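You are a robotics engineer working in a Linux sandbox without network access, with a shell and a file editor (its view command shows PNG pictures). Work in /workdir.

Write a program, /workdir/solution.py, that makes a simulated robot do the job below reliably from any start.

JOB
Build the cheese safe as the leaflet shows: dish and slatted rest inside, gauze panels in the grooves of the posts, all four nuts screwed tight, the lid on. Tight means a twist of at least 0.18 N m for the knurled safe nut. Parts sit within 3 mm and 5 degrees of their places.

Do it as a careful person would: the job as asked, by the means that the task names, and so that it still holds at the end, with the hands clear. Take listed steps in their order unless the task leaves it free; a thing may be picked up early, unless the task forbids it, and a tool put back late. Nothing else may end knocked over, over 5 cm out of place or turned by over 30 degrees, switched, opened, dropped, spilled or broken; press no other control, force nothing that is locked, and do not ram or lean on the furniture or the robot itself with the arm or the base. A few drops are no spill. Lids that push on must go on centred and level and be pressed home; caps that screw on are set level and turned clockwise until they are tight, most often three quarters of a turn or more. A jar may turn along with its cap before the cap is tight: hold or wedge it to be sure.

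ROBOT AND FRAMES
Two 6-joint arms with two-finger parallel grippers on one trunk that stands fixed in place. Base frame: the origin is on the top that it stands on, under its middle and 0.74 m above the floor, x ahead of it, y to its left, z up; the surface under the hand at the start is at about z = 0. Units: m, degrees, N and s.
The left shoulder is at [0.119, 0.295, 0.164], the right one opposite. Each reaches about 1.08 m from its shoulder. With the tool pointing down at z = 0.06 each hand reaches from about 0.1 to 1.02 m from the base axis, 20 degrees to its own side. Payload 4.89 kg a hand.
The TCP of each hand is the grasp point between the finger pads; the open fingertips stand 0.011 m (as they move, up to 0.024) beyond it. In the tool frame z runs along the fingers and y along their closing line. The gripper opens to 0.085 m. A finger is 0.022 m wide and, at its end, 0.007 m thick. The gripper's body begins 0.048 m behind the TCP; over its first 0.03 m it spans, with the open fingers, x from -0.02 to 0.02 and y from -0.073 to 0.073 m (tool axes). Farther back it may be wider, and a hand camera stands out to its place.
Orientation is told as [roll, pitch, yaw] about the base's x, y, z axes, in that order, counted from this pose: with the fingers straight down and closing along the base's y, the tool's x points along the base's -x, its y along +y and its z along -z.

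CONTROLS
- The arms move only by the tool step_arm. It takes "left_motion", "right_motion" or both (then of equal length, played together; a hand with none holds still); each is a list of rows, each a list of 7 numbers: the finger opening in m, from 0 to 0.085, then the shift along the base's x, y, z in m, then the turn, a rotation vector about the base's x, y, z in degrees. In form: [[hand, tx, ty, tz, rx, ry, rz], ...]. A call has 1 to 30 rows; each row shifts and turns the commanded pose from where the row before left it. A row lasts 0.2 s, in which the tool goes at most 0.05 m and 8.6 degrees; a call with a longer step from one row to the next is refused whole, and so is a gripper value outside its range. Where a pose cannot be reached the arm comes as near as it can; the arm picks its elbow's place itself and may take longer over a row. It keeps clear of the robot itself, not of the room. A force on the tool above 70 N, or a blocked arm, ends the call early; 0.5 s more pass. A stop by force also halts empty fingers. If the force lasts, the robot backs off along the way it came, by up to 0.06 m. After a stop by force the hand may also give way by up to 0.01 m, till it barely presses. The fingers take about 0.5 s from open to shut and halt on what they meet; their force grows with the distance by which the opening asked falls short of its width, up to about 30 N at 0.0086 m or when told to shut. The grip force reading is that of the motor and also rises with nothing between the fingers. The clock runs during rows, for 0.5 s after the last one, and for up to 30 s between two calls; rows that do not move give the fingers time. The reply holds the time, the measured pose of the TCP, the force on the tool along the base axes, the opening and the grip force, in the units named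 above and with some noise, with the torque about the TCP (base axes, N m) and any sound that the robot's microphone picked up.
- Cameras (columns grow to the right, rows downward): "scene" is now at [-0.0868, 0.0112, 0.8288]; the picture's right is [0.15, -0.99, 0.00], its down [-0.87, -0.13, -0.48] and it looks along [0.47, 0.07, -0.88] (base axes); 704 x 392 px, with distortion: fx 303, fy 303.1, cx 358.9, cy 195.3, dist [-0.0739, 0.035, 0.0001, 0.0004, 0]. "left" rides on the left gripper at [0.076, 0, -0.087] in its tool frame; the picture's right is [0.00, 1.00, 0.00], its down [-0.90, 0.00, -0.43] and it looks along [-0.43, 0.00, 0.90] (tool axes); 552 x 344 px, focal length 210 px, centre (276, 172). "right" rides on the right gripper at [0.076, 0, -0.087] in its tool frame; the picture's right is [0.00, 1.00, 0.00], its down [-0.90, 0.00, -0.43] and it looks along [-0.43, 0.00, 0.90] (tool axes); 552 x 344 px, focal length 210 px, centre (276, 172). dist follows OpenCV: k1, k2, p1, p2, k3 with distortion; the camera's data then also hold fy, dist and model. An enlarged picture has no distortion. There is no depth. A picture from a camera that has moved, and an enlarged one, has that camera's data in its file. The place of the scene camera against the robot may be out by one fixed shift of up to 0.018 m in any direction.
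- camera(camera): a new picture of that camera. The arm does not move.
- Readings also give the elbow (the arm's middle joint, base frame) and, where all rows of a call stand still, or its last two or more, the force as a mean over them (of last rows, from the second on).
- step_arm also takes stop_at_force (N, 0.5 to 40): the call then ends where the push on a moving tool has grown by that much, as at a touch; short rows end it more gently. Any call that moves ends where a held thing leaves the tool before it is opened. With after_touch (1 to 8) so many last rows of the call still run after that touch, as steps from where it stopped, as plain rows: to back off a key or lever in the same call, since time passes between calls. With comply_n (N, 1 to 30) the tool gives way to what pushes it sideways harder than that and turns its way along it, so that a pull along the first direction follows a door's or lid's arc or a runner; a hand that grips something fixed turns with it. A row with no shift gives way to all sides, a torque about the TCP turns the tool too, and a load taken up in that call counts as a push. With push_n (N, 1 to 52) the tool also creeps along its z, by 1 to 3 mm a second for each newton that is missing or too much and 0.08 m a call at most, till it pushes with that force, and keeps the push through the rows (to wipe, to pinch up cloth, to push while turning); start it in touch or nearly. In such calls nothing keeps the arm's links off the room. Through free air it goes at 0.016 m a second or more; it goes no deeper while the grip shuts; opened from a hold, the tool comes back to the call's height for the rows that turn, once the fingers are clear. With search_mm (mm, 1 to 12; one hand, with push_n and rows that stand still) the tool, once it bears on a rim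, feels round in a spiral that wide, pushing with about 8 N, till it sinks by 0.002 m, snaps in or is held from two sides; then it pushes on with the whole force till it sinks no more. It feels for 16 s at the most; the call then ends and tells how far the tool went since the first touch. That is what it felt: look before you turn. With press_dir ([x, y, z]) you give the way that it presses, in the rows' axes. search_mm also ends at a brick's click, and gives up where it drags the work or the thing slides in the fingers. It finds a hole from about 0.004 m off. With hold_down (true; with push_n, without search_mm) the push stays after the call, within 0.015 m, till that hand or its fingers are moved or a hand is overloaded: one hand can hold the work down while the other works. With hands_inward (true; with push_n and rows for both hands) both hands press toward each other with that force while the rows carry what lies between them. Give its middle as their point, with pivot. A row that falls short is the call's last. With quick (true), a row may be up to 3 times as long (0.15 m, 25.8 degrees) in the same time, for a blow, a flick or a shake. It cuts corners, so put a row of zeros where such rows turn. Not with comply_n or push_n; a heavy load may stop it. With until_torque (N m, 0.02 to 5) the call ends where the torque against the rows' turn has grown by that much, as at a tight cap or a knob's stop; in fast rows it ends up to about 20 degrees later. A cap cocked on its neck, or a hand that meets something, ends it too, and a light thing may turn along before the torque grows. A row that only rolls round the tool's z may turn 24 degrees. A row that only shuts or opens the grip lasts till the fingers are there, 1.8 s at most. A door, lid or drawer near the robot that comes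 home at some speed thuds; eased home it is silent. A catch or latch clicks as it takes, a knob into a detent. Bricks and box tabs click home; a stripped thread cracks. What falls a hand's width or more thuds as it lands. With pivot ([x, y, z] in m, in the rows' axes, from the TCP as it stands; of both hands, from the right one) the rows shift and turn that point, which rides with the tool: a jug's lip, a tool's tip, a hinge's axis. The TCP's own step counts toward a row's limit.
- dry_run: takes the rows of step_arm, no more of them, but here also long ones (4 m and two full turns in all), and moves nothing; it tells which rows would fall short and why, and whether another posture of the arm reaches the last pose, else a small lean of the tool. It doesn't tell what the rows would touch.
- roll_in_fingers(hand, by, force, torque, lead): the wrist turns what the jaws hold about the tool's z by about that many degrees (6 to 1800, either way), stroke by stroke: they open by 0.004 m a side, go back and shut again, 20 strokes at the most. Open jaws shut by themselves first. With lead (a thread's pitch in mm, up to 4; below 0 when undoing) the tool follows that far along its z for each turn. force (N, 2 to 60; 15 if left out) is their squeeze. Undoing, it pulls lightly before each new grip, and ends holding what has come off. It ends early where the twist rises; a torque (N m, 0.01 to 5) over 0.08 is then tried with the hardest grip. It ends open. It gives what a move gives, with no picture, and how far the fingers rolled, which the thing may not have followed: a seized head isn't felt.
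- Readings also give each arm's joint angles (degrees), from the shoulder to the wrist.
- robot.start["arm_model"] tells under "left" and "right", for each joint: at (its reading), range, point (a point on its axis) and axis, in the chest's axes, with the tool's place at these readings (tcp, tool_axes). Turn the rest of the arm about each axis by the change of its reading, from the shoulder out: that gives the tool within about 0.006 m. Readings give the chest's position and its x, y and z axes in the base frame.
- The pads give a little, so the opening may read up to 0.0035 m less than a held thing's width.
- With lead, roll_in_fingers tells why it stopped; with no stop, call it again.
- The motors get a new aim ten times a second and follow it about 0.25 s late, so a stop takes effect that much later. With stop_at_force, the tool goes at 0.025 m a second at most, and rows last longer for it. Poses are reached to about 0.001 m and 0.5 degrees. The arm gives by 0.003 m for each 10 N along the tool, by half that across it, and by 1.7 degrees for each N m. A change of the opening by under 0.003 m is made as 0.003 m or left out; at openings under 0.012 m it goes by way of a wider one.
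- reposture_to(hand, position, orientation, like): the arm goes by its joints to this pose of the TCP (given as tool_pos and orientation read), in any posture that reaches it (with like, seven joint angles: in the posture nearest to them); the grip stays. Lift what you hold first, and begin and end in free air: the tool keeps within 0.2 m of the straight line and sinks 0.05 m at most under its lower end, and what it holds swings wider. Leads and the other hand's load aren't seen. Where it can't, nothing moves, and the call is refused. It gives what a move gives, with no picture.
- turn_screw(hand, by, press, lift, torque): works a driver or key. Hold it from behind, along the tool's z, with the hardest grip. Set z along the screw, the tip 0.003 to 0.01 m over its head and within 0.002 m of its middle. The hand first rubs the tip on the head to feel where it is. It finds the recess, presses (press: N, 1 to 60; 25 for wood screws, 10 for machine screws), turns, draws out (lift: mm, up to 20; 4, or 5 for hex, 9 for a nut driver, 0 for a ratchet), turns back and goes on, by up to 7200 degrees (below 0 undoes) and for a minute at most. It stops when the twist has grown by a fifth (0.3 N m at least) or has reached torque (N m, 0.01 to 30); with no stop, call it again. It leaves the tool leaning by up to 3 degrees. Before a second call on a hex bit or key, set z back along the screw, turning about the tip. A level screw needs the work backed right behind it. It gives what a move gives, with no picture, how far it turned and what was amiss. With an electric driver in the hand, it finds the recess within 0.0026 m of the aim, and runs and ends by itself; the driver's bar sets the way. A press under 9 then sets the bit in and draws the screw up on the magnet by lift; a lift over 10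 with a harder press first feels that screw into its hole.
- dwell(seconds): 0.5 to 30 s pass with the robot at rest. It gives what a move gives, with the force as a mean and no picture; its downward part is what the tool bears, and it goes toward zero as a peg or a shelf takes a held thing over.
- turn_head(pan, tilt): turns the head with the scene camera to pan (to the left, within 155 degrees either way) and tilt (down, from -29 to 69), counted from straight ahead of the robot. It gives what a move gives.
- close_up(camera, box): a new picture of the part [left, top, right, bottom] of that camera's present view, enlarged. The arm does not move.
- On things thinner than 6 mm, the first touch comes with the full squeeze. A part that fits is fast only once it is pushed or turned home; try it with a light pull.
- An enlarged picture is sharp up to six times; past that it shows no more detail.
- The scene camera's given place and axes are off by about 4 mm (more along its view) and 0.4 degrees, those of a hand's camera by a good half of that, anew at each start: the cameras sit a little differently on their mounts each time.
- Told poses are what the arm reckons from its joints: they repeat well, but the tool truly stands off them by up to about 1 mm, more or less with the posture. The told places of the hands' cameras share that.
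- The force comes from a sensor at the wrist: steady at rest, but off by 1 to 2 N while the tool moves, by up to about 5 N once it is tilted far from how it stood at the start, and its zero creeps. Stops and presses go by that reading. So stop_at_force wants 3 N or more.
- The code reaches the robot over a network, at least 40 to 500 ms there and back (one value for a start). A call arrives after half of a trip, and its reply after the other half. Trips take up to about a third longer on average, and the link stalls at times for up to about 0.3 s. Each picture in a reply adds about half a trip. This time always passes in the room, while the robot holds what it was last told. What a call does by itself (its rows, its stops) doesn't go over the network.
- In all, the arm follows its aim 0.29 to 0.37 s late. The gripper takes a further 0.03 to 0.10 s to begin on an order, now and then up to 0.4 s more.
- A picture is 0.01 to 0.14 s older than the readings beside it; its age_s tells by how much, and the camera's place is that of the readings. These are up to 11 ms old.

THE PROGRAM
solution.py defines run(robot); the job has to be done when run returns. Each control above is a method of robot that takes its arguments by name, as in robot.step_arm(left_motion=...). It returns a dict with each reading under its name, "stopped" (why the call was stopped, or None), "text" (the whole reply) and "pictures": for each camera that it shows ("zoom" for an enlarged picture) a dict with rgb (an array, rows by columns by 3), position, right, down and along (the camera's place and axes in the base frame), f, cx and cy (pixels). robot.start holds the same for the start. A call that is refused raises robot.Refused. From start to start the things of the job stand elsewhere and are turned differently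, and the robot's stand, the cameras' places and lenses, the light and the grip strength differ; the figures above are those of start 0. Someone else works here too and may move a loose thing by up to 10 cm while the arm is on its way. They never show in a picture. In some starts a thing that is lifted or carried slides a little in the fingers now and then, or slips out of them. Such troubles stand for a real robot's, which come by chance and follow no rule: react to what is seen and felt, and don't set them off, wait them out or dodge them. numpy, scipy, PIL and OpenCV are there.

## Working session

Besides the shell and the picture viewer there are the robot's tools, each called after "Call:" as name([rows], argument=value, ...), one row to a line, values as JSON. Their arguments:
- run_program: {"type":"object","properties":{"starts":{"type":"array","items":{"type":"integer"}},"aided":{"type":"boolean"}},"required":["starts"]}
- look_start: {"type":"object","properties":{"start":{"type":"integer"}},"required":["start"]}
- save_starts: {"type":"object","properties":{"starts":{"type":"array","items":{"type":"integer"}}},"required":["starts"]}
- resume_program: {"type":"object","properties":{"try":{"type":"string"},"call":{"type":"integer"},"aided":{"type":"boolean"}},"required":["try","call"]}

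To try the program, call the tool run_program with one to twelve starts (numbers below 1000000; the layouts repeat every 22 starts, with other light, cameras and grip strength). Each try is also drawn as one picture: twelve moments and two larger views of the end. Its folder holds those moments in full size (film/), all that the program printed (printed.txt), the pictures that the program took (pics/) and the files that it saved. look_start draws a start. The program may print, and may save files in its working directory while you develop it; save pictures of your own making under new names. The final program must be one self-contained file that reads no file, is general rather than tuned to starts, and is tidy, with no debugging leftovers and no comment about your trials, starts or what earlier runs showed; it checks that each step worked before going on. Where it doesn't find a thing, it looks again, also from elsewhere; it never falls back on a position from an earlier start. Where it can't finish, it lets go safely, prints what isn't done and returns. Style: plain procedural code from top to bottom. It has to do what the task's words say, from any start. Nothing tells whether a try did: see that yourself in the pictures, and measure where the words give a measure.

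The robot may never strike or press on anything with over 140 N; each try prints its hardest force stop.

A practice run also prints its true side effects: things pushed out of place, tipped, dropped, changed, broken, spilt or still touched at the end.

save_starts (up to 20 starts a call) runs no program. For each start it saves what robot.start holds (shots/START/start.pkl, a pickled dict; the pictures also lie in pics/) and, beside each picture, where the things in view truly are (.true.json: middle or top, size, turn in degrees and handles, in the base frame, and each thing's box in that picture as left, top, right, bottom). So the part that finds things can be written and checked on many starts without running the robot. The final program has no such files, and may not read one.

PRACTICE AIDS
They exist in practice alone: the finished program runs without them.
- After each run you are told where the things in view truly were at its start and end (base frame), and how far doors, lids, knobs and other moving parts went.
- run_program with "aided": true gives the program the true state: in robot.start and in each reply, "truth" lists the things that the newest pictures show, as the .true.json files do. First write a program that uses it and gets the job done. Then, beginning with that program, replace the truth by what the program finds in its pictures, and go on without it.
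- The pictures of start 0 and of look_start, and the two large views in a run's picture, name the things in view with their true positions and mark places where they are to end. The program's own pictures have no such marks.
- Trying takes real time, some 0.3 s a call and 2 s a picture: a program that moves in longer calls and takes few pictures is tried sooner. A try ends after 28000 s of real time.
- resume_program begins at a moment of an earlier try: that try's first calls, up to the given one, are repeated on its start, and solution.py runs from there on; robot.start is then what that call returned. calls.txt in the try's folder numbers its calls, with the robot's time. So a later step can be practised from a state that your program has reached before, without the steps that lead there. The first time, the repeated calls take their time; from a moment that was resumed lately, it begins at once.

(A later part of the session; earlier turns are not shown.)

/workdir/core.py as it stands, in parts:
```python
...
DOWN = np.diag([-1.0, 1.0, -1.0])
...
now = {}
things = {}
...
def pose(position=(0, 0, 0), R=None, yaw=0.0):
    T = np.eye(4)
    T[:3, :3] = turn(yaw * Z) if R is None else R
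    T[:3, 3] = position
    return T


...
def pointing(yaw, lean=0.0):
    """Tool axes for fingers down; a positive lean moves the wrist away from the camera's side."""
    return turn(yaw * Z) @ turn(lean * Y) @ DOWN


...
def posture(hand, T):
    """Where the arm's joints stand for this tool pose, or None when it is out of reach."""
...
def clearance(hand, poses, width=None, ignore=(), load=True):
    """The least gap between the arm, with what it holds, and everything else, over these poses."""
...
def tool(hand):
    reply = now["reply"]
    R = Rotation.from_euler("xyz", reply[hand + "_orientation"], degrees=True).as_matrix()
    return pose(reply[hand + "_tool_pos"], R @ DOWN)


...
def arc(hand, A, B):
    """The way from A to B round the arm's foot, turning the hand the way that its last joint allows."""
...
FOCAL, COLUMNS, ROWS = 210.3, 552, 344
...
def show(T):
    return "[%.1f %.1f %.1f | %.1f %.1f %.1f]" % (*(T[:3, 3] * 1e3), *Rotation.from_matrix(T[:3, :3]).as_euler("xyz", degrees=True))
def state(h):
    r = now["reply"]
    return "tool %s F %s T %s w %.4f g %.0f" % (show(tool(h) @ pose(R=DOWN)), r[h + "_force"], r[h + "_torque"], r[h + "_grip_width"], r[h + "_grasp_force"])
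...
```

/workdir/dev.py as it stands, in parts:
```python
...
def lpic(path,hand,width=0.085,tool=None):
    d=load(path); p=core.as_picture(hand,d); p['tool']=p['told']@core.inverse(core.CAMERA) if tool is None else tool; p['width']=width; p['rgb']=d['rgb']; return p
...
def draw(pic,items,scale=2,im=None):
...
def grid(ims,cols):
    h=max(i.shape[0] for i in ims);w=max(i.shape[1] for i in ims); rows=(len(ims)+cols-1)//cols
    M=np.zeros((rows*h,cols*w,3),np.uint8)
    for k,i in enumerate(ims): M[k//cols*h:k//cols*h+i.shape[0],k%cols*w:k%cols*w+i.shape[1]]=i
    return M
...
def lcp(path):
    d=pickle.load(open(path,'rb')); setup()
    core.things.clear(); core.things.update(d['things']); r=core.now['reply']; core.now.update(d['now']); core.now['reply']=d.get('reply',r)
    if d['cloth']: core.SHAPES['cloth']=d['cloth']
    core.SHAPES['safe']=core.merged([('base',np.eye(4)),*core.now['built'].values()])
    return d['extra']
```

```bash
cd /workdir && cat src/g_steps.py exp/s1.py exp/devlog.py exp/p1.py dev.py ed.py lg.sh tab.py
```

```text
# ---------------------------------------------------------------- getting ready

def look_round():
    """Finds the base and both trays, and notes what the arms must keep off."""
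    for hand in HANDS:
        send(hand, line(tool(hand), raised(tool(hand), 0.39 - tool(hand)[2, 3])), still=0)
    pic = survey("right", ("safe", "frame", "lid"), (0.08, 0.5, -0.45, 0.25))
    tray = things["frame"]["pose"][:3, 3] * (1, 1, 0) - 0.056 * X
    note("tray", "tray", pose(tray))
    note("leaflet", "leaflet", pose(tray + (0.16, -0.075, 0)))
    note("furniture", "beyond", pose(tray + (0.335, 0.2, 0)))
    note_cloth(pic)
    for k, place in enumerate(brass_spots(pic, area_round(tray, 0.33))):
        note("brass %d" % k, "nut", pose(place * (1, 1, 0)))
    pic = survey("left", ("rack",), (0.15, 0.55, 0.15, 0.6))
    rack = things.pop("rack")["pose"]
    note("rack", "tray", rack)
    for k, (kind, T) in enumerate(RACK):
        note("%s %d" % (kind, k), kind, rack @ T)
    for name in ("rest", "dish"):
        spot("left", name, name, pic, area_round(rack[:3, 3] + 0.1 * X, 0.35))


def park(hand):
    """Takes an arm out of the other's way, as far to its own side as its shoulder may swing."""
    middle = (things["rack"]["pose"][1, 3] + things["tray"]["pose"][1, 3]) / 2
    for aside in (0.4, 0.35, 0.3, 0.25, 0.2, 0.15):
        goal = pose((0.5, middle + SIDE[hand] * aside, 0.37), DOWN)
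        way = clearance(hand, [goal]) > 0.015 and route(hand, goal)
        if way:
            return travel(hand, goal, way)


def sliding_way(grasp, goal):
    """The clearest way along which the right hand can slide the base to the goal, and how much room it has."""
    start, best = things["safe"]["pose"], (-1.0, None)
    now["held"]["right"] = {"name": "safe", "pose": inverse(grasp), "width": 0.043}
    for share, turned in ((0.5, 0.5), (0.7, 0.0), (0.25, 0.0), (0.25, 1.0), (0.0, 0.0)):
        place = start[:3, 3] + (goal - start)[:3, 3] * (share, 1, 0)
        between = pose(place, turn(turned * wrap(yaw_of(goal) - yaw_of(start)) * Z) @ start[:3, :3])
        way = line(start @ grasp, between @ grasp, 0.012, 4.0) + line(between @ grasp, goal @ grasp, 0.012, 4.0)
        rooms = np.minimum([clearance("right", [T], 0.044) for T in [start @ grasp] + way], 0.015)
        best = max(best, (rooms.min() - min(rooms[0], 0) + 0.1 * rooms.mean(), way), key=lambda b: b[0])
    now["held"]["right"] = None
    return best


def draw_base_out():
    """Slides the base to the free ground between the trays, where both arms reach all of it."""
    middle = (things["rack"]["pose"][:3, 3] + things["tray"]["pose"][:3, 3]) / 2
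    for _ in range(4):
        base = things["safe"]["pose"]
        goal = pose((0.41, middle[1], base[2, 3]), yaw=90 + 180 * np.round((yaw_of(base) - 90) / 180))
        if apart(base, goal)[0] < 0.03 and apart(base, goal)[1] < 15:
            return
        options = []
        for side in (1, -1):
            for yaw in (90, -90):
                grasp = pose((side * 0.0412, 0, 0.038), pointing(yaw))
                if can_work("right", base, grasp, 0.044, 0.15, ["safe"]) > 0.012:
                    options.append((sliding_way(grasp, goal)[0] - abs(posture("right", base @ grasp)["roll"]) / 1e5, grasp))
        room, grasp = max(options, key=lambda option: option[0], default=(-1, None))
        log("drag room", room)
        if room < -0.004:
            raise Trouble("there is no room to slide the base out")
        set_grip("right", 0.047)
        travel("right", raised(base @ grasp, 0.15))
        if measure("right", "safe", 0.002):
            base = things["safe"]["pose"]
            send("right", line(tool("right"), raised(base @ grasp, 0.14)), still=0)
            if creep("right", raised(base @ grasp, 0.01), 0.005, 6.0):
                creep("right", raised(base @ grasp, -0.004))
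                log("in slot", show(inverse(base) @ tool("right")), state("right"))
                if tool("right")[2, 3] < base[2, 3] + 0.04:
                    send("right", [raised(tool("right"), 0.001)])
                    set_grip("right", 0.0)
                    grasp = inverse(base) @ tool("right")
                    if opening("right") > 0.038:
                        send("right", sliding_way(grasp, goal)[1] or [])
                        things["safe"]["pose"] = tool("right") @ inverse(grasp)
                    set_grip("right", 0.046)
            send("right", line(tool("right"), raised(tool("right"), 0.19 - tool("right")[2, 3]), 0.02))
        if not measure("right", "safe", 0.003):
            locate("right", "safe", "safe", things["safe"]["pose"][:3, 3])
    raise Trouble("the base could not be slid out")


def get_ready():
    look_round()
    park("left")
    calibrate("right")
    draw_base_out()
    park("right")
    calibrate("left")


# ---------------------------------------------------------------- the steps of the leaflet

def put_in(hand, name, kind, places, entries):
    rise = entries[0] + 0.03
    if name not in things:
        locate(hand, name, kind, things["rack"]["pose"][:3, 3] + 0.23 * X)
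    for _ in range(3):
        grasp = plan_grasp(hand, name, places, rise)
        if pick(hand, name, grasp):
            break
        if not measure(hand, name, 0.003):
            locate(hand, name, kind, things[name]["pose"][:3, 3])
    measure_held(hand)
    place = best_place(hand, kind, inverse(now["held"][hand]["pose"]), places, rise)[1]
    line_up(hand, place, entries[0] + 0.014)
    checkpoint(name + " lined up", place=place)
    for _ in range(now.get("repeat", 0)):
        d = np.random.default_rng(now["robot"].n).normal(size=3) * (0.0006, 0.0006, 0)
        log("TRIAL", d.round(4), enter_grooves(hand, place @ pose(d), entries[0]))
        creep(hand, aim(hand, place, entries[0] + 0.01), 0.005, 20)
        measure_held(hand)
    if not lower(hand, place, entries):
        raise Trouble("the %s did not go in" % name)
    let_go(hand)
    measure(hand, name, 0.001)
    log("placed", name, show(inverse(things["safe"]["pose"] @ place) @ things[name]["pose"]))
    build_in(name, place)
    checkpoint(name + " done")
    return place


POSTS = [pose((x, y, SEAT), yaw=yaw) for (x, y), yaw in zip(CORNERS, (180, 270, 0, 90))]
def run(robot):
    begin(Counting(robot))
    def body():
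        get_ready()
        checkpoint("ready")
        put_in("left", "dish", "dish", [pose(SEAT * Z, yaw=a) for a in ANY_WAY], [0.005])
        put_in("left", "rest", "rest", [pose(SEAT * Z, yaw=a) for a in (0, 180)], [0.005])
        free = list(POSTS)
        for name in sorted([n for n in things if n.startswith("post")], key=lambda n: things[n]["pose"][1, 3]):
            place = put_in("left", name, "post", free, [0.144, 0.121, 0.005])
            free = [p for p in free if p is not place]
        now["repeat"] = 3
        for kind, free in (("long", [pose((0, y, BASE_TOP), yaw=a) for y in (-.062, .062) for a in (0, 180)]), ("short", [pose((x, 0, BASE_TOP), yaw=a) for x in (-.095, .095) for a in (90, 270)])):
            for name in sorted([n for n in things if n.startswith(kind)]):
                place = put_in("left", name, kind, free, [0.111])
                free = [p for p in free if apart(p, place)[0] > 0.01]
        now["repeat"] = 0
        park("left")
        put_in("right", "frame", "frame", [pose(0.131 * Z, yaw=a) for a in (0, 180)], [0.028])
    guarded(body)
import pickle, base64, zlib, time, traceback
LOG = open("log.txt", "w")
T0 = time.time()
def log(*a):
    print("%6.1f" % now["reply"].get("clock", 0), *a, *(["wall %.0f cpu %.0f" % (time.time() - T0, time.process_time())] if a[0] == "CHECKPOINT" else []), file=LOG, flush=True)
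def show(T):
    return "[%.1f %.1f %.1f | %.1f %.1f %.1f]" % (*(T[:3, 3] * 1e3), *Rotation.from_matrix(T[:3, :3]).as_euler("xyz", degrees=True))
def state(h):
    r = now["reply"]
    return "tool %s F %s T %s w %.4f g %.0f" % (show(tool(h) @ pose(R=DOWN)), r[h + "_force"], r[h + "_torque"], r[h + "_grip_width"], r[h + "_grasp_force"])
class Counting:
    def __init__(s, r, n=0): s.r, s.n, s.start, s.Refused = r, n, r.start, r.Refused
    def __getattr__(s, k):
        def f(**kw):
            s.n += 1
            out = getattr(s.r, k)(**kw)
            s.last = out
            return out
        return f
def checkpoint(label, **extra):
    take_in(now["robot"].dwell(seconds=0.5))
    n = now["robot"].n
    log("CHECKPOINT", label, "call", n)
    pickle.dump(dict(things=things, now={k: v for k, v in now.items() if k not in ("robot", "reply")}, reply={k: v for k, v in now["reply"].items() if k != "pictures"}, cloth=SHAPES.get("cloth"), extra=extra, n=n), open("cp_%d.pkl" % n, "wb"))
def restore(robot, blob):
    d = pickle.loads(zlib.decompress(base64.b64decode(blob)))
    things.clear(); things.update(d["things"]); now.clear(); now.update(d["now"]); now.update(robot=Counting(robot, d["n"]), reply=robot.start)
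    if d["cloth"]: SHAPES["cloth"] = d["cloth"]
    SHAPES["safe"] = merged([("base", np.eye(4)), *now["built"].values()])
    return d["extra"]
def guarded(f):
    try: f()
    except Exception as e:
        log(traceback.format_exc()); print("FAILED", repr(e)); checkpoint("failed")
def run(robot):
    ex = restore(robot, BLOB); place = ex["place"]
    def body():
        hand = "left"
        place[2, 3] = SEAT
        creep(hand, aim(hand, place, 0.148), 0.005, 8.0)
        creep(hand, aim(hand, place, 0.126), 0.002, 8.0)
        for mode in ("wiggle", "search"):
          for d in ((.7, 0), (-.7, 0), (0, .7), (0, -.7), (1.4, 0), (0, 1.4), (-1.4, 0)):
            a = np.array([d[0], d[1], 0]) * 1e-3
            send(hand, line(tool(hand), shifted(aim(hand, place, 0.124), a), 0.012), still=1)
            if creep(hand, shifted(aim(hand, place, 0.114), a), 0.002, 4): 
                log("free", d); continue
            log("   landed", d, show(miss(hand, place)), state(hand))
            if mode == "wiggle":
                G = raised(tool(hand), -0.0022)
                ring = [G] + [shifted(G, 0.002 * min(t / 8, 1) * np.array([np.cos(t), np.sin(t), 0])) for t in np.arange(27) * np.pi / 5] + [G]
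                send(hand, ring, still=1)
                log("wiggled", d, show(miss(hand, place)), state(hand))
                log("then", creep(hand, shifted(aim(hand, place, 0.112), a), 0.002, 4))
            else:
                r = take_in(now["robot"].step_arm(left_motion=[[0, 0, 0, 0, 0, 0, 0]] * 2, push_n=7, search_mm=3, press_dir=[0, 0, -1]))
                log("searched", d, show(miss(hand, place)), state(hand), r["stopped"], {k: v for k, v in r.items() if not k.startswith(("left_", "right_", "chest", "text", "pict"))})
          measure_held(hand)
    guarded(body)
import json,cv2,numpy as np,glob,os
def load(path):
    path=path.replace('.png','')
    d=json.load(open(path+'.json'))
    d={k:(np.array(v) if isinstance(v,list) else v) for k,v in d.items()}
    d['rgb']=cv2.imread(path+'.png')[:,:,::-1].copy()
    return d
def back(pic,uv,z):
    uv=np.atleast_2d(np.array(uv,float))
    r=pic['along']+((uv[:,:1]-pic['cx'])*pic['right']+(uv[:,1:]-pic['cy'])*pic['down'])/pic['f']
    return pic['position']+r*((z-pic['position'][2])/r[:,2:])
def proj(pic,P):
    d=np.asarray(P,float)-pic['position']; z=d@pic['along']
    return np.stack([pic['cx']+pic['f']*(d@pic['right'])/z, pic['cy']+pic['f']*(d@pic['down'])/z],-1)
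def rect(pic,c,ex,ey,w,h,res,grid=None):
    """picture on the plane through c spanned by ex (right), ey (down); w,h,res,grid in mm"""
    X,Y=np.meshgrid(np.arange(-w/2,w/2,res),np.arange(-h/2,h/2,res))
    P=np.array(c)+X[...,None]*1e-3*np.array(ex)+Y[...,None]*1e-3*np.array(ey)
    uv=proj(pic,P).astype(np.float32)-0.5
    im=cv2.remap(pic['rgb'][:,:,::-1],uv[...,0],uv[...,1],cv2.INTER_CUBIC)
    if grid:
        H,W=im.shape[:2]
        for k in range(-int(w/2/grid),int(w/2/grid)+1):
            x=int(round((k*grid+w/2)/res)); 
            for y in range(-int(h/2/grid),int(h/2/grid)+1): cv2.circle(im,(x,int(round((y*grid+h/2)/res))),1,(255,255,0) if (k%5 or y%5) else (0,0,255),-1)
    return im
import core,pickle
def setup(start=0):
    class Rb: pass
    r=Rb(); r.start=pickle.load(open('/workdir/shots/0/start.pkl','rb')); core.begin(r)
def lpic(path,hand,width=0.085,tool=None):
    d=load(path); p=core.as_picture(hand,d); p['tool']=p['told']@core.inverse(core.CAMERA) if tool is None else tool; p['width']=width; p['rgb']=d['rgb']; return p
def truth(s):
    T={}
    for ss in (s%22,s%22+22):
      for c in ('scene','left','right'):
        try: L=json.load(open(f'/workdir/shots/{ss}/pics/000_{c}.true.json'))['things']
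        except: continue
        for t in L:
            if t['centre'] not in [u['centre'] for u in T.get(t['name'],[])]: T.setdefault(t['name'],[]).append(t)
    return T
def draw(pic,items,scale=2,im=None):
    if im is None:
        im=np.clip(np.exp(pic['log'])-8,0,255).astype(np.uint8)[:,:,::-1]
        im=cv2.resize(im,None,fx=scale,fy=scale,interpolation=cv2.INTER_CUBIC)
    for k,(kind,T) in enumerate(items):
        P,_=core.edges_in_view(kind,T,pic,core.solids_of([]))
        for u in (core.project(pic,P)+0.5)*scale-0.5: 
            x,y=int(round(u[0])),int(round(u[1])); im[y,x]=[(255,255,0),(255,0,255),(0,255,0),(0,0,255)][k%4]
            if scale>=2: im[y,x+1]=im[y,x]
    return im
def grid(ims,cols):
    h=max(i.shape[0] for i in ims);w=max(i.shape[1] for i in ims); rows=(len(ims)+cols-1)//cols
    M=np.zeros((rows*h,cols*w,3),np.uint8)
    for k,i in enumerate(ims): M[k//cols*h:k//cols*h+i.shape[0],k%cols*w:k%cols*w+i.shape[1]]=i
    return M
def rect2(pic,T,c,ex,ey,w,h,res,grid=10):
    """rectified view on a plane given in the part's frame (mm), with a grid"""
    X,Y=np.meshgrid(np.arange(-w/2,w/2,res),np.arange(-h/2,h/2,res))
    P=core.apply(T,np.array(c)*1e-3+X[...,None]*1e-3*np.array(ex)+Y[...,None]*1e-3*np.array(ey))
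    uv=core.project(pic,P).astype(np.float32)
    im=cv2.remap(np.ascontiguousarray(pic['rgb'][:,:,::-1]),uv[...,0],uv[...,1],cv2.INTER_CUBIC)
    for k in range(-int(w/2/grid),int(w/2/grid)+1):
        for y in range(-int(h/2/grid),int(h/2/grid)+1): cv2.circle(im,(int(round((k*grid+w/2)/res)),int(round((y*grid+h/2)/res))),1,(255,255,0) if (k%5 or y%5) else (0,0,255),-1)
    return im
def prof(pic,T,a,b,along=(0,0,0),n=3):
    """edge positions (mm along a->b) in the part's frame"""
    a,b=np.array(a)*1e-3,np.array(b)*1e-3; L=np.linalg.norm(b-a); t=np.arange(0,L,0.0001)
    c=0
    for k in np.linspace(-1,1,9):
        P=core.apply(T,a+t[:,None]*(b-a)/L+k*np.array(along)*1e-3); c=c+core.sample(core.blurred(pic,0.8),core.project(pic,P)[None])[0]/9
    g=np.linalg.norm(np.gradient(c,axis=0),axis=1)*10
    i=[k for k in range(3,len(g)-3) if g[k]==g[max(0,k-5):k+6].max()]
    i=sorted(sorted(i,key=lambda k:-g[k])[:n]); ax=np.argmax(np.abs(b-a))
    return [(round(float((a+t[k]*(b-a)/L)[ax]*1e3),1),round(float(g[k]),2)) for k in i]
KIND={'cheese safe base':'base','grooved safe post':'post','long gauze panel':'long','short gauze panel':'short','little vinegar dish':'dish','slatted cheese rest':'rest','safe top frame':'frame','cheese safe lid':'lid','knurled safe nut':'nut'}
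def tposes(s):
    out=[]
    for n,L in truth(s).items():
        if n in KIND:
            for t in L:
                if any(k==KIND[n] and np.linalg.norm(T[:2,3]-t['centre'][:2])<.004 for k,T,_ in out): continue
                out.append((KIND[n],core.pose((*t['centre'][:2],t['centre'][2]-t['size'][2]/2),yaw=t['yaw']),t['tilt']))
    return out
def rpics(run,s):
    out=[]
    for f in sorted(glob.glob(f'/workdir/runs/{run}_start{s}/pics/*.png')):
        if '/000_' in f: continue
        d=json.load(open(f[:-4]+'.json')); out.append(f)
    return out
def lcp(path):
    d=pickle.load(open(path,'rb')); setup()
    core.things.clear(); core.things.update(d['things']); r=core.now['reply']; core.now.update(d['now']); core.now['reply']=d.get('reply',r)
    if d['cloth']: core.SHAPES['cloth']=d['cloth']
    core.SHAPES['safe']=core.merged([('base',np.eye(4)),*core.now['built'].values()])
    return d['extra']
def sub(f,a,b,n=1):
    p='/workdir/src/'+f; s=open(p).read()
    assert s.count(a)>=1,(f,a[:60],s.count(a))
    assert n!=1 or s.count(a)==1,(f,a[:60],s.count(a))
    open(p,'w').write(s.replace(a,b))
def func(f,name,new):
    """replace a top-level function"""
    import re
    p='/workdir/src/'+f; s=open(p).read()
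    a=s.index('def '+name+'('); m=re.search(r'\n\n\n(?=\S)|\n*\Z',s[a:])
    b=a+m.start()
    if new.strip(): s=s[:a]+new.strip('\n')+s[b:]
    else: s=s[:a]+s[b:].lstrip('\n')
    open(p,'w').write(s)
#!/bin/bash
# lg.sh run start [from-pattern] : log without the fit lines
grep -v '   fit ' runs/$1_start$2/log.txt | sed -E -e 's/stopped in row/row/; s/the force on the tool changed by as much as was asked; *(the *)?[a-z]*/touch/; s/ w 0\.0([0-9]{3}) g [0-9]+/ w\1/' ${NT:+-e 's/tool \[[^]]*\] //'} | awk -v p="$3" 'p==""||f||$0~p{f=1;print}' | grep -v -E '^  |^Trace|^$' | cut -c1-${W:-200}
import json,glob,pickle,sys,collections
allb=collections.defaultdict(list)
for s in range(40):
    try: d=pickle.load(open(f'shots/{s}/start.pkl','rb'))
    except: continue
    seen={}
    for c in ['scene','left','right']:
        for t in json.load(open(f'shots/{s}/pics/000_{c}.true.json'))['things']:
            seen[(t['name'],tuple(t.get('centre',[0])))]=t
    p=d['pictures']['scene']
    if s>=20: print(s,'L',d['left_tool_pos'],'R',d['right_tool_pos'],'cam',p['position'],p['f'],d.get('head pan, tilt'))
    for k,t in seen.items(): allb[t['name']].append((s,t))
for n,l in allb.items():
    if n in ('grooved safe post','long gauze panel','short gauze panel','safe top frame','cheese safe lid'): continue
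    print(n)
    for s,t in l:
        if n in('cheese safe base','knurled safe nut','slatted cheese rest','little vinegar dish'):
            if s>=20: print('  ',s,t['centre'],t['yaw'],t['tilt'])
        else: print('  ',s,{k:v for k,v in t.items() if k not in('name','box')})
```

View /workdir/start0/pics/000_scene.png

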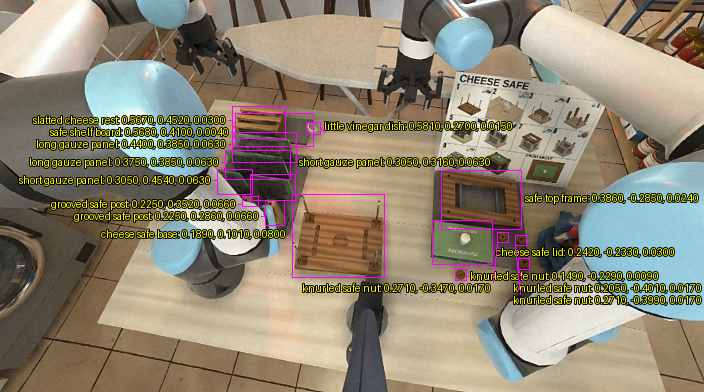

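```bash
cd /workdir && ls runs | tail -12; ls runs/018_start124 runs/018_start124/film; cat runs/018_start124/printed.txt | head -60; NT=1 W=170 ./lg.sh 018 124 "post 7 done" | head -70
```

```text
015_start125
015_start127
015_start128
016_start121
017_start121
018_start121
018_start122
018_start124
018_start125
018_start126
018_start127
018_start128
runs/018_start124:
calls.txt
cp_116.pkl
cp_129.pkl
cp_146.pkl
cp_164.pkl
cp_179.pkl
cp_199.pkl
cp_218.pkl
cp_229.pkl
cp_245.pkl
cp_268.pkl
cp_49.pkl
cp_66.pkl
cp_73.pkl
cp_91.pkl
cp_98.pkl
film
film.png
log.txt
pics
printed.txt
solution.py

runs/018_start124/film:
00_0s.png
01_24s.png
02_48s.png
03_75s.png
04_100s.png
05_135s.png
06_187s.png
07_238s.png
08_295s.png
09_367s.png
10_456s.png
11_556s.png
FAILED Trouble('the long 0 did not go in')
 457.4 CHECKPOINT post 7 done call 229 wall 1146 cpu 15
 457.4 plan long 0 cost 0.42 [-28.0 0.0 116.4 | 0.0 0.0 0.0]
 471.2 at grasp long 0 [-0.6 0.2 -0.0 | 0.2 -0.0 0.2] F [0.6, 0.3, 0.1] T [-0.01, 0.1, 0.01] w223
 472.4 closed F [0.2, 0.4, -0.1] T [0.01, 0.07, 0.02] w061
 475.3 held long 0 change [-0.0 0.2 -0.0 | -0.1 -0.0 0.2] 0.63 wide [0.2 0.2 -1.7 | -0.1 -0.0 0.2] 0.56
 484.1 held long 0 change [0.3 0.0 -0.0 | -0.0 0.1 0.1] 0.73 wide [0.8 0.0 -2.1 | -0.0 -0.1 0.1] 0.77
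 486.2 SLID long 0 [0.7 0.1 -2.1 | -0.0 0.7 0.1]
 486.2 held long 0 change [0.0 0.0 0.0 | 0.0 0.0 0.0] 0.78 wide [0.0 0.0 0.0 | 0.0 0.0 0.0] 0.78
 486.2 lined up [-2.2 -0.1 126.8 | 0.2 0.8 0.0]
 487.9 CHECKPOINT long 0 lined up call 245 wall 1230 cpu 16
 494.6 corner True [-1.8 0.2 110.2 | -0.1 -3.2 -0.0] F [0.1, -0.4, -0.5] T [0.08, 0.01, 0.01] w061
 500.2 swung True [-1.6 -0.2 104.1 | -0.0 -0.3 -0.2] F [0.4, -0.1, -0.3] T [0.03, 0.06, -0.01] w061
 502.9 in grooves True [-0.9 0.1 91.4 | -0.0 0.3 -0.2] F [0.0, 3.6, 1.4] T [0.34, 0.09, -0.01] w061
 502.9 TRIAL [0.0002 0.0002 0.    ] True
 505.4 held long 0 change [0.1 0.1 -0.0 | -0.1 0.0 0.1] 0.61 wide [0.4 0.1 -1.5 | -0.0 -0.7 0.1] 0.63
 512.1 corner True [-1.6 0.3 110.4 | -0.2 -3.4 0.2] F [0.2, 0.1, -0.5] T [0.02, 0.03, 0.0] w061
 517.8 swung True [-1.5 -0.2 103.6 | 0.2 -0.2 -0.1] F [0.5, -0.1, -0.6] T [0.06, 0.06, 0.01] w061
 520.5 in grooves True [-0.4 -0.9 91.2 | -0.1 0.2 0.1] F [1.1, 0.8, 0.2] T [0.1, 0.03, 0.12] w061
 520.5 TRIAL [-0.0002  0.0002  0.    ] True
 522.9 SLID long 0 [0.2 0.1 -1.6 | -0.0 -0.9 0.1]
 522.9 held long 0 change [0.0 0.0 -0.0 | 0.0 0.0 0.0] 0.76 wide [0.0 0.0 -0.0 | 0.0 0.0 0.0] 0.76
 529.7 corner True [-1.9 0.1 110.6 | -0.1 -3.4 0.0] F [0.5, -0.8, -0.4] T [0.02, 0.01, 0.02] w061
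 535.3 swung True [-1.4 -0.5 103.6 | 0.1 -0.5 -0.3] F [0.9, 0.1, -0.2] T [0.01, 0.04, 0.08] w061
 538.0 in grooves True [-0.1 -0.5 91.0 | -0.0 0.1 -0.2] F [1.2, -0.3, 0.3] T [0.02, 0.01, 0.06] w061
 538.0 TRIAL [ 0.0002 -0.0007 -0.    ] True
 540.4 SLID long 0 [0.2 -0.1 -1.1 | -0.1 0.6 0.0]
 540.4 held long 0 change [0.0 0.0 -0.0 | 0.0 0.0 0.0] 0.81 wide [0.0 0.0 -0.0 | 0.0 0.0 0.0] 0.81
 547.1 corner True [-0.4 -0.2 111.0 | -0.2 -4.0 -0.1] F [0.6, -0.7, 1.7] T [-0.38, 0.11, -0.04] w061
 552.8 swung True [-4.2 0.2 105.8 | 0.2 0.0 0.1] F [0.2, 6.0, 7.9] T [-0.21, 0.23, 0.07] w061
 554.6 STOP row 6 (left hand): touch F [-0.6, -0.1, -0.7] T [0.03, 0.08, 0.07] w061
 554.6 in grooves False [-1.7 -0.7 98.6 | 0.1 0.3 0.1] F [-0.6, -0.1, -0.7] T [0.03, 0.08, 0.07] w061
 554.6 Traceback (most recent call last):
<run_path>.Trouble: the long 0 did not go in
 555.8 CHECKPOINT failed call 268 wall 1493 cpu 16
```

```bash
cd /workdir && NT=1 W=170 ./lg.sh 018 126 "post 7 done" | head -60; ls runs/018_start124/pics | tail -14; tail -32 runs/018_start124/calls.txt | cut -c1-150 | head -20
```

```text
 431.0 CHECKPOINT post 7 done call 219 wall 958 cpu 14
 431.0 plan long 0 cost 0.45 [-28.0 0.0 116.4 | 0.0 0.0 0.0]
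 444.9 at grasp long 0 [0.0 -0.7 1.2 | 0.1 -0.1 -0.1] F [0.6, 0.3, 1.1] T [-0.04, 0.09, 0.02] w216
 446.1 closed F [0.0, 0.4, 1.4] T [-0.03, 0.07, 0.01] w061
 448.8 held long 0 change [0.3 -0.1 -0.0 | -0.1 -0.0 0.0] 0.61 wide [1.0 -0.1 -2.0 | -0.0 -0.4 0.0] 0.58
 457.9 SLID long 0 [0.3 0.0 -2.9 | -0.0 -0.4 0.0]
 457.9 held long 0 change [-0.0 -0.0 0.0 | 0.0 0.0 0.0] 0.73 wide [-0.0 -0.0 0.0 | 0.0 0.0 0.0] 0.73
 460.4 held long 0 change [0.2 -0.1 -0.0 | -0.0 0.0 -0.0] 0.73 wide [0.6 -0.0 -1.9 | -0.0 0.8 0.0] 0.82
 460.4 lined up [0.2 -0.2 125.5 | 0.1 0.1 -0.0]
 462.7 CHECKPOINT long 0 lined up call 237 wall 1045 cpu 15
 469.2 corner True [-0.7 0.1 111.3 | 0.4 -3.4 0.1] F [0.5, -0.7, 0.3] T [0.0, 0.02, -0.01] w061
 474.9 swung True [-2.1 0.1 103.2 | -0.1 -0.1 0.2] F [-0.4, -1.4, 0.9] T [-0.06, 0.09, 0.04] w061
 477.6 in grooves True [-0.1 -0.2 91.3 | -0.0 0.1 0.1] F [0.3, -0.1, 0.8] T [0.04, 0.04, 0.01] w061
 477.6 TRIAL [-0.0007  0.0003  0.    ] True
 480.0 held long 0 change [0.4 -0.1 -0.0 | -0.0 0.1 -0.0] 0.73 wide [0.9 -0.1 -1.6 | -0.0 0.1 -0.0] 0.78
 487.0 corner True [-1.3 0.9 110.1 | 0.3 -3.3 0.0] F [0.3, 0.1, 0.5] T [0.02, 0.05, 0.01] w061
 492.7 swung True [-2.6 -0.6 103.6 | -0.3 -0.0 0.1] F [-0.1, 0.1, 0.6] T [0.0, 0.0, 0.0] w061
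 495.4 in grooves True [-0.0 -0.1 91.6 | -0.0 0.1 -0.4] F [-0.2, 1.7, 1.2] T [0.09, 0.09, 0.02] w061
 495.4 TRIAL [-0.0004  0.      0.    ] True
 497.9 SLID long 0 [0.7 -0.1 -1.7 | 0.0 0.4 0.0]
 497.9 held long 0 change [0.0 -0.0 0.0 | 0.0 0.0 0.0] 0.79 wide [0.0 -0.0 0.0 | 0.0 0.0 0.0] 0.79
 504.9 corner True [-1.6 -0.6 109.8 | -0.1 -3.3 -0.3] F [-0.3, 0.2, 0.2] T [-0.04, 0.06, 0.02] w061
 510.6 swung True [-1.0 -0.0 103.9 | 0.4 -0.3 0.1] F [0.2, 0.3, 0.3] T [-0.02, 0.04, 0.0] w061
 513.3 in grooves True [-1.1 0.2 91.5 | -0.0 0.1 0.1] F [0.0, -0.1, 0.7] T [0.04, 0.05, -0.01] w061
 513.3 TRIAL [-0.0007  0.0014 -0.    ] True
 515.8 SLID long 0 [0.1 -0.1 -1.1 | -0.0 0.7 -0.0]
 515.8 held long 0 change [0.0 0.0 -0.0 | 0.0 0.0 0.0] 0.81 wide [0.0 0.0 -0.0 | 0.0 0.0 0.0] 0.81
 522.8 corner True [1.0 -0.8 111.4 | -0.3 -4.1 -0.3] F [0.3, -3.6, 0.9] T [-0.24, 0.04, -0.01] w061
 527.1 STOP row 17 (left hand): touch [348.7 28.5 235.4 | 0.0 -1.2 -89.1] F [0.3, 2.8, 1.6] T [0.04, -0.01, 0.04] w061
 527.1 swung False [-4.5 0.2 106.8 | 0.1 -0.4 0.2] F [0.3, 2.8, 1.6] T [0.04, -0.01, 0.04] w061
 527.1 in grooves False [-4.5 0.2 106.8 | 0.1 -0.4 0.2] F [0.3, 2.8, 1.6] T [0.04, -0.01, 0.04] w061
 527.1 Traceback (most recent call last):
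<run_path>.Trouble: the long 0 did not go in
 528.4 CHECKPOINT failed call 259 wall 1336 cpu 16
282_zoom.json
282_zoom.png
283_zoom.json
283_zoom.png
285_zoom.json
285_zoom.png
286_zoom.json
286_zoom.png
293_zoom.json
293_zoom.png
300_zoom.json
300_zoom.png
307_zoom.json
307_zoom.png
237 475.4 s close_up
238 482.7 s step_arm
239 484.1 s step_arm
240 484.2 s close_up
241 484.5 s close_up
242 486.2 s step_arm
243 486.3 s close_up
244 486.6 s close_up
245 487.9 s dwell
246 489.8 s step_arm
247 494.6 s step_arm
248 500.2 s step_arm
249 502.9 s step_arm
250 505.4 s step_arm
251 505.5 s close_up
252 507.3 s step_arm
253 512.1 s step_arm
254 517.8 s step_arm
255 520.5 s step_arm
256 522.9 s step_arm
```

```bash
cd /workdir && cat > t1.py <<'E'
from dev import *
import core
from core import *
ex=lcp('runs/018_start124/cp_245.pkl')
held=now['held']['left']; print(show(held['pose']),show(held['taken']))
ims=[]
for n in ('282','285','293'):
    pic=lpic(f'runs/018_start124/pics/{n}_zoom.png','left',0.0061)
    T=pic['tool']
    part=T@held['pose']
    print(n,pic['f']/FOCAL)
    ims.append(draw(pic,[('long',part)],2))
cv2.imwrite('v/a.png',grid(ims[1:2],1))
E
python3 t1.py
```

```text
[-25.1 0.4 114.7 | -179.9 -0.8 180.0] [-25.1 0.4 114.7 | -179.9 -0.8 180.0]
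282 1.310984308131241
285 1.3076557299096527
293 1.2957679505468378
```

View /workdir/v/a.png

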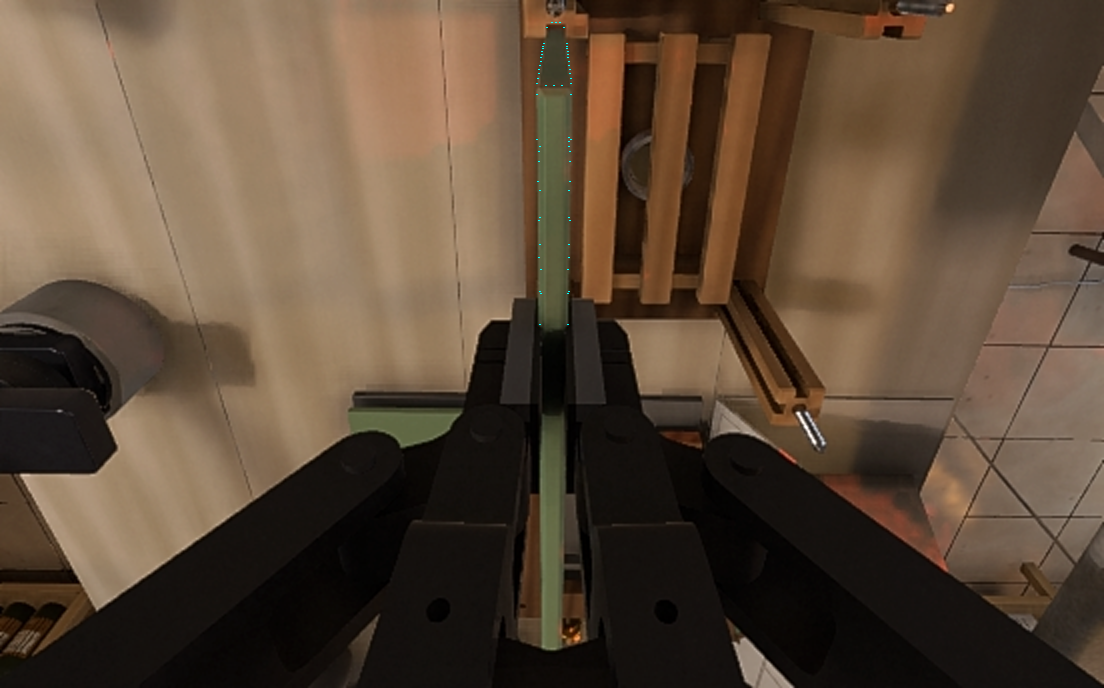

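```bash
cd /workdir && grep -l "held thing left" runs/*/log.txt; for f in $(grep -l "held thing left" runs/*/log.txt); do echo == $f; grep -v '   fit ' $f | grep -B4 -A2 "held thing left" | cut -c1-260; done | head -70
```

```text
runs/012_start122/log.txt
runs/015_start122/log.txt
runs/015_start127/log.txt
runs/018_start122/log.txt
== runs/012_start122/log.txt
 204.6 CHECKPOINT rest done call 109
 204.6 plan post 4 cost 0.54 [0.0 0.0 116.0 | 0.0 0.0 90.0]
 223.2 at grasp post 4 [0.1 1.1 0.6 | 0.0 -0.2 -0.2] tool [225.6 335.6 123.8 | 0.0 -1.6 -179.4] F [0.1, 1.0, -0.5] T [-0.14, 0.01, 0.02] w 0.0405 g 0
 224.4 closed tool [225.5 335.7 123.9 | 0.0 -1.7 -179.4] F [0.5, 1.3, 0.3] T [-0.15, 0.11, 0.03] w 0.0240 g 26
 226.7 STOP stopped in row 9 (left hand): the held thing left the tool; the commanded pose is now the  tool [226.2 335.7 159.4 | 0.0 -1.6 -179.4] F [-0.6, 1.2, -0.7] T [-0.14, -0.06, 0.0] w 0.0000 g 20
 226.7 Traceback (most recent call last):
  File "solution.py", line 1402, in guarded
== runs/015_start122/log.txt
 304.9 CHECKPOINT post 5 done call 168 wall 619 cpu 12
 304.9 plan post 6 cost 1.18 [-0.0 -8.3 117.6 | 0.0 28.0 -90.0]
 317.6 at grasp post 6 [0.6 -0.3 -0.2 | -0.1 -0.0 0.1] tool [231.4 467.7 126.0 | 0.1 28.2 -0.1] F [-0.3, -0.4, 0.3] T [0.06, -0.08, -0.02] w 0.0405 g 0
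 318.7 closed tool [231.5 467.7 126.2 | 0.1 28.2 -0.1] F [-0.1, -0.6, 1.2] T [0.08, -0.12, -0.04] w 0.0240 g 26
 320.8 STOP stopped in row 9 (left hand): the held thing left the tool; the commanded pose is now the  tool [231.6 467.5 160.2 | 0.2 28.2 -0.1] F [0.1, 0.3, 0.0] T [-0.04, -0.01, 0.02] w 0.0000 g 18
 320.8 SLIP? post 6
 322.0 plan post 6 cost 1.18 [-0.0 -8.3 117.6 | 0.0 28.0 -90.0]
== runs/015_start127/log.txt
 193.2 CHECKPOINT rest done call 98 wall 320 cpu 10
 193.2 plan post 4 cost 0.23 [0.0 0.0 116.0 | 0.0 0.0 -90.0]
 206.5 at grasp post 4 [0.5 -0.4 -0.1 | -0.2 -0.1 0.2] tool [223.5 235.2 125.0 | 0.2 -1.1 -0.7] F [0.0, 0.1, 0.2] T [-0.01, 0.0, 0.01] w 0.0400 g 0
 207.8 closed tool [223.5 235.2 125.0 | 0.2 -1.1 -0.7] F [0.0, -0.1, 0.1] T [0.02, 0.0, 0.03] w 0.0241 g 41
 210.1 STOP stopped in row 9 (left hand): the held thing left the tool; the commanded pose is now the  tool [222.5 235.3 160.3 | 0.2 -1.1 -0.7] F [-0.2, 0.2, -0.9] T [-0.01, -0.02, -0.01] w 0.0000 g 31
 210.1 SLIP? post 4
 211.4 plan post 4 cost 0.24 [0.0 0.0 116.0 | 0.0 0.0 -90.0]
--
 306.6 plan post 5 cost 0.40 [0.0 0.0 116.0 | 0.0 0.0 180.0]
 319.3 at grasp post 5 [0.3 -0.2 -11.8 | -0.1 -0.3 0.2] tool [224.3 302.7 135.3 | 0.2 -1.4 -89.9] F [-0.5, -0.1, 0.0] T [0.04, -0.05, 0.0] w 0.0403 g 0
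 320.6 closed tool [224.3 302.7 135.4 | 0.1 -1.4 -89.9] F [-0.5, 0.4, 0.6] T [-0.05, -0.03, 0.0] w 0.0241 g 42
 323.3 held post 5 change [-0.3 -0.3 0.3 | 0.0 0.8 0.0]
 327.4 STOP stopped in row 15 (left hand): the held thing left the tool; the commanded pose is now the tool [464.0 103.4 311.3 | 0.3 -0.6 -2.4] F [-0.6, 0.1, -0.2] T [-0.03, -0.08, 0.0] w 0.0000 g 30
 327.4 Traceback (most recent call last):
  File "solution.py", line 1451, in guarded
== runs/018_start122/log.txt
 251.6 plan post 5 cost 0.69 [-4.2 0.0 117.5 | 0.0 -15.0 0.0]
 264.3 at grasp post 5 [0.3 -0.1 -0.3 | 0.0 0.0 -0.1] tool [224.9 396.2 125.7 | 0.2 -17.3 89.7] F [-0.7, 0.8, -0.5] T [-0.08, -0.1, -0.01] w 0.0405 g 0
 265.4 closed tool [224.9 396.1 125.8 | 0.2 -17.3 89.7] F [-0.5, 0.9, -0.1] T [-0.11, -0.09, -0.01] w 0.0240 g 26
 268.0 held post 5 change [0.5 -0.0 -0.1 | -0.0 0.9 -0.0] 0.59 wide [-1.0 -0.0 0.2 | -0.0 2.0 -0.0] 0.53
 269.9 STOP stopped in row 5 (left hand): the held thing left the tool; the commanded pose is now the  tool [224.8 394.8 278.0 | 0.2 -17.3 89.7] F [-0.8, 1.7, -0.6] T [-0.19, -0.12, -0.05] w 0.0000 g 17
 269.9 Traceback (most recent call last):
  File "solution.py", line 1481, in guarded
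```

```bash
cd /workdir && grep -v '   fit ' runs/018_start127/log.txt | tail -22 | cut -c1-700; grep -v '   fit ' runs/018_start121/log.txt | tail -12 | cut -c1-220;  grep -v '   fit ' runs/018_start125/log.txt | tail -12 | cut -c1-220
```

```text
 507.8 held long 0 change [0.0 0.0 -0.0 | 0.0 0.0 0.0] 0.81 wide [0.0 0.0 -0.0 | 0.0 0.0 0.0] 0.81
 514.7 corner True [1.1 0.1 111.0 | 0.1 -3.9 -0.0] tool [345.7 33.8 243.5 | 0.5 -3.1 -89.9] F [-0.1, -1.3, -0.4] T [0.01, 0.01, 0.01] w 0.0061 g 39
 520.4 swung True [-2.3 -0.7 103.5 | -0.1 -0.1 -0.0] tool [345.3 29.7 238.0 | 0.3 0.7 -89.9] F [-1.1, -2.9, 1.1] T [-0.25, 0.07, 0.05] w 0.0061 g 40
 522.1 STOP stopped in row 5 (left hand): the force on the tool changed by as much as was asked; the c tool [346.1 29.7 234.8 | 0.5 1.1 -90.0] F [-0.6, -0.3, -0.4] T [0.03, -0.05, 0.01] w 0.0061 g 40
 522.1 in grooves False [-3.1 0.5 100.1 | 0.1 0.3 -0.1] tool [346.1 29.7 234.8 | 0.5 1.1 -90.0] F [-0.6, -0.3, -0.4] T [0.03, -0.05, 0.01] w 0.0061 g 40
 522.1 TRIAL [ 0.     -0.0001  0.    ] False
 524.6 held long 0 change [0.2 -0.2 0.0 | 0.3 0.1 0.0] 0.80 wide [0.7 -0.3 -0.9 | 0.3 -0.0 0.0] 0.68
 531.5 corner True [-0.9 -0.4 110.6 | 0.2 -3.4 -0.2] tool [345.3 34.7 243.3 | 1.0 -2.7 -90.1] F [-0.4, 0.0, -0.9] T [0.06, -0.11, 0.02] w 0.0061 g 39
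 537.2 swung True [-2.2 0.3 104.3 | -0.2 -0.2 0.2] tool [346.6 29.6 238.7 | 0.6 0.5 -89.7] F [0.0, 0.0, -1.0] T [0.02, -0.01, 0.0] w 0.0061 g 39
 539.1 STOP stopped in row 6 (left hand): the force on the tool changed by as much as was asked; the c tool [346.0 28.8 233.2 | 0.8 0.5 -89.6] F [0.2, -0.4, -0.1] T [0.0, -0.01, 0.02] w 0.0061 g 40
 539.1 in grooves False [-1.4 0.1 98.8 | 0.0 -0.2 0.3] tool [346.0 28.8 233.2 | 0.8 0.5 -89.6] F [0.2, -0.4, -0.1] T [0.0, -0.01, 0.02] w 0.0061 g 40
 539.1 Traceback (most recent call last):
  File "solution.py", line 1481, in guarded
    try: f()
         ~^^
  File "solution.py", line 1499, in body
    place = put_in("left", name, kind, free, [0.111])
  File "solution.py", line 1441, in put_in
    raise Trouble("the %s did not go in" % name)
<run_path>.Trouble: the long 0 did not go in

 540.3 CHECKPOINT failed call 264 wall 1435 cpu 17
    try: f()
         ~^^
  File "solution.py", line 1499, in body
    place = put_in("left", name, kind, free, [0.111])
  File "solution.py", line 1439, in put_in
    measure_held(hand)
    ~~~~~~~~~~~~^^^^^^
  File "solution.py", line 1174, in measure_held
    raise Trouble("the %s is not seen in the fingers" % name)
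<run_path>.Trouble: the long 0 is not seen in the fingers

 465.6 CHECKPOINT failed call 252 wall 1187 cpu 19
 500.0 in grooves False [1.4 -0.7 98.7 | 0.0 0.0 0.0] tool [348.1 -24.1 228.9 | 0.0 -2.4 -89.5] F [2.4, 0.2, -1.2] T [-0.05, -0.08, 0.19] w 0.0060 g 26
 500.0 Traceback (most recent call last):
  File "solution.py", line 1481, in guarded
    try: f()
         ~^^
  File "solution.py", line 1499, in body
    place = put_in("left", name, kind, free, [0.111])
  File "solution.py", line 1441, in put_in
    raise Trouble("the %s did not go in" % name)
<run_path>.Trouble: the long 0 did not go in

 501.2 CHECKPOINT failed call 253 wall 1354 cpu 16
```

```bash
cd /workdir && grep -h "SHORT" -A3 runs/018*/log.txt | cut -c1-500 | head; grep -v '   fit ' runs/018_start128/log.txt | cut -c1-200 | head -20; cat > t1.py <<'E'
from dev import *
import core
from core import *
ex=lcp('runs/018_start128/cp_39.pkl')
for n,t in things.items(): print(n,show(t['pose']))
print(state('left'),state('right'))
hand='left'
print('now',clearance(hand,[tool(hand)]))
above=things["safe"]["pose"][:3, 3] + 0.25 * Z
pan = posture(hand, pose(above, DOWN))["pan"]
for roll in (-120,120,0):
    T = pose(above, pointing(pan + roll))
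    print(roll,clearance(hand,[T]),[round(clearance(hand,[P]),3) for P in arc(hand,tool(hand),T)])
E
python3 t1.py
```

```text
 257.9 SHORT clock: 257.9
left_tool_pos: [0.2254, 0.3532, 0.1329]
left_orientation: [-0.2, -1.0, -179.9]
left_force: [-0.7, 0.9, 0.2]
--
 264.4 SHORT clock: 264.4
left_tool_pos: [0.225, 0.3021, 0.1317]
left_orientation: [0.1, -1.0, -90.2]
left_force: [-0.6, -0.7, -0.5]
  36.3 STOP stopped in row 17 (right hand): the force on the tool changed by as much as was asked; the tool [197.9 178.6 45.5 | 0.2 0.1 -7.4] F [-0.1, 0.7, 1.4] T [-0.11, 0.0, 0.02] w 0.0000 g 14
  38.5 mount right [1.4 1.6 3.7 | -0.1 0.0 -0.0] 3 touch error -2.4 [193.3 137.3 1.2 | 0.0 -0.1 82.9]
  38.5 drag room 0.015814310680161106
  55.4 STOP stopped in row 16 (right hand): the force on the tool changed by as much as was asked; the tool [187.7 96.3 37.4 | 0.2 0.1 -6.9] F [1.1, -0.6, 0.8] T [0.05, 0.14, 0.0] w 0.0467 g 1
  55.4 in slot [-41.2 0.4 36.2 | 179.9 -0.2 90.2] tool [187.7 96.3 37.4 | 0.2 0.1 -6.9] F [1.1, -0.6, 0.8] T [0.05, 0.14, 0.0] w 0.0467 g 1
  74.2 Traceback (most recent call last):
  File "solution.py", line 1481, in guarded
    try: f()
         ~^^
  File "solution.py", line 1488, in body
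    get_ready()
    ~~~~~~~~~^^
  File "solution.py", line 1416, in get_ready
    calibrate("left")
    ~~~~~~~~~^^^^^^^^
  File "solution.py", line 1061, in calibrate
    raise Trouble("the %s camera has no good view of the base" % hand)
<run_path>.Trouble: the left camera has no good view of the base

  76.3 CHECKPOINT failed call 39 wall 121 cpu 8
mast [-20.0 -0.2 0.0 | 0.0 0.0 0.0]
safe [409.8 99.2 1.2 | -0.0 0.0 90.6]
frame [434.2 -235.7 19.9 | -0.3 0.2 89.9]
lid [289.8 -183.6 9.7 | -0.9 0.5 90.1]
tray [378.2 -235.7 0.0 | 0.0 0.0 0.0]
leaflet [538.2 -310.7 0.0 | 0.0 0.0 0.0]
furniture [713.2 -35.7 0.0 | 0.0 0.0 0.0]
cloth [0.0 0.0 0.0 | 0.0 0.0 0.0]
brass 0 [321.6 -355.4 0.0 | 0.0 0.0 0.0]
brass 1 [258.5 -367.7 0.0 | 0.0 0.0 0.0]
brass 2 [159.5 -220.6 0.0 | 0.0 0.0 0.0]
brass 3 [437.2 -90.9 0.0 | 0.0 0.0 0.0]
rack [380.2 433.9 -1.3 | 0.0 -0.1 0.0]
long 0 [425.2 433.9 6.8 | -0.1 -0.0 90.0]
long 1 [490.2 433.9 6.9 | -0.1 -0.0 90.0]
short 2 [355.2 364.9 6.6 | -0.1 -0.0 90.0]
short 3 [355.2 502.9 6.7 | -0.1 -0.0 90.0]
post 4 [275.2 334.9 6.5 | -0.1 -0.0 90.0]
post 5 [275.2 400.9 6.5 | -0.1 -0.0 90.0]
post 6 [275.2 466.9 6.6 | -0.1 -0.0 90.0]
post 7 [275.2 532.9 6.6 | -0.1 -0.0 90.0]
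dish [621.4 342.1 3.7 | 0.1 -0.2 0.1]
tool [224.4 666.3 434.3 | -33.5 -13.1 -3.1] F [-0.1, -1.2, 1.9] T [0.27, 0.09, 0.02] w 0.0853 g 0 tool [499.8 -300.8 369.7 | 0.0 0.0 0.2] F [0.8, 0.2, -0.1] T [-0.04, 0.14, -0.01] w 0.0464 g 0
now 0.0022849516946960996
-120 0.10212489230877185 [np.float64(0.002), np.float64(0.003), np.float64(0.006), np.float64(0.012), np.float64(0.016), np.float64(0.023), np.float64(0.033), np.float64(0.045), np.float64(0.059), np.float64(0.075), np.float64(0.091), np.float64(0.107), np.float64(0.123), np.float64(0.132), np.float64(0.13), np.float64(0.109), np.float64(0.102), np.float64(0.107), np.float64(0.101), np.float64(0.102)]
120 0.11468782144307269 [np.float64(0.002), np.float64(0.002), np.float64(0.004), np.float64(0.009), np.float64(0.013), np.float64(0.018), np.float64(0.027), np.float64(0.039), np.float64(0.054), np.float64(0.071), np.float64(0.088), np.float64(0.105), np.float64(0.121), np.float64(0.132), np.float64(0.135), np.float64(0.125), np.float64(0.106), np.float64(0.103), np.float64(0.103), np.float64(0.107), np.float64(0.115)]
0 0.10189714664467504 [np.float64(0.002), np.float64(0.003), np.float64(0.007), np.float64(0.012), np.float64(0.018), np.float64(0.026), np.float64(0.037), np.float64(0.051), np.float64(0.066), np.float64(0.083), np.float64(0.1), np.float64(0.117), np.float64(0.131), np.float64(0.131), np.float64(0.119), np.float64(0.105), np.float64(0.092), np.float64(0.095), np.float64(0.102)]
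```

```bash
cd /workdir && grep -l SHORT runs/018*/log.txt; grep -h "SHORT" -B3 -A22 runs/018_start127/log.txt | grep -v '   fit' | cut -c1-260 | head -50
```

```text
runs/018_start121/log.txt
runs/018_start127/log.txt
 264.4 at grasp post 5 [-0.2 0.1 -8.2 | -0.1 0.1 0.1] tool [225.0 302.1 131.7 | 0.1 -1.0 -90.2] F [-0.6, -0.7, -0.5] T [0.1, -0.08, 0.0] w 0.0403 g 0
 264.4 SHORT clock: 264.4
left_tool_pos: [0.225, 0.3021, 0.1317]
left_orientation: [0.1, -1.0, -90.2]
left_force: [-0.6, -0.7, -0.5]
left_torque: [0.1, -0.08, 0.0]
left_grip_width: 0.0403
left_grasp_force: 0.0
left_joint angles: [-7.5, -53.4, 0.0, 149.8, 96.4, 89.0, -97.7]
left_elbow: [-0.277, 0.3689, 0.418]
left hand out of reach, approached as far as the arm can: row 11 (row 11: the arm would meet the robot's body; short by 0.003 m and 0.0 degrees)
right_tool_pos: [0.4997, -0.3979, 0.3702]
right_orientation: [0.0, -0.3, 0.0]
right_force: [0.3, 0.5, 0.0]
right_torque: [-0.08, 0.03, 0.01]
right_grip_width:
 265.6 closed tool [225.0 302.1 131.8 | 0.1 -1.0 -90.2] F [-0.5, -0.4, 0.2] T [0.03, -0.05, 0.01] w 0.0241 g 41
 268.3 held post 5 change [-0.0 -0.0 -0.1 | 0.1 0.5 0.0] 0.65 wide [-0.9 -0.0 0.4 | 0.1 0.9 0.0] 0.59
 273.2 held post 5 change [0.0 -0.0 -0.1 | 0.1 0.6 -0.0] 0.59 wide [0.1 -0.0 -0.6 | 0.1 0.8 -0.0] 0.53
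```

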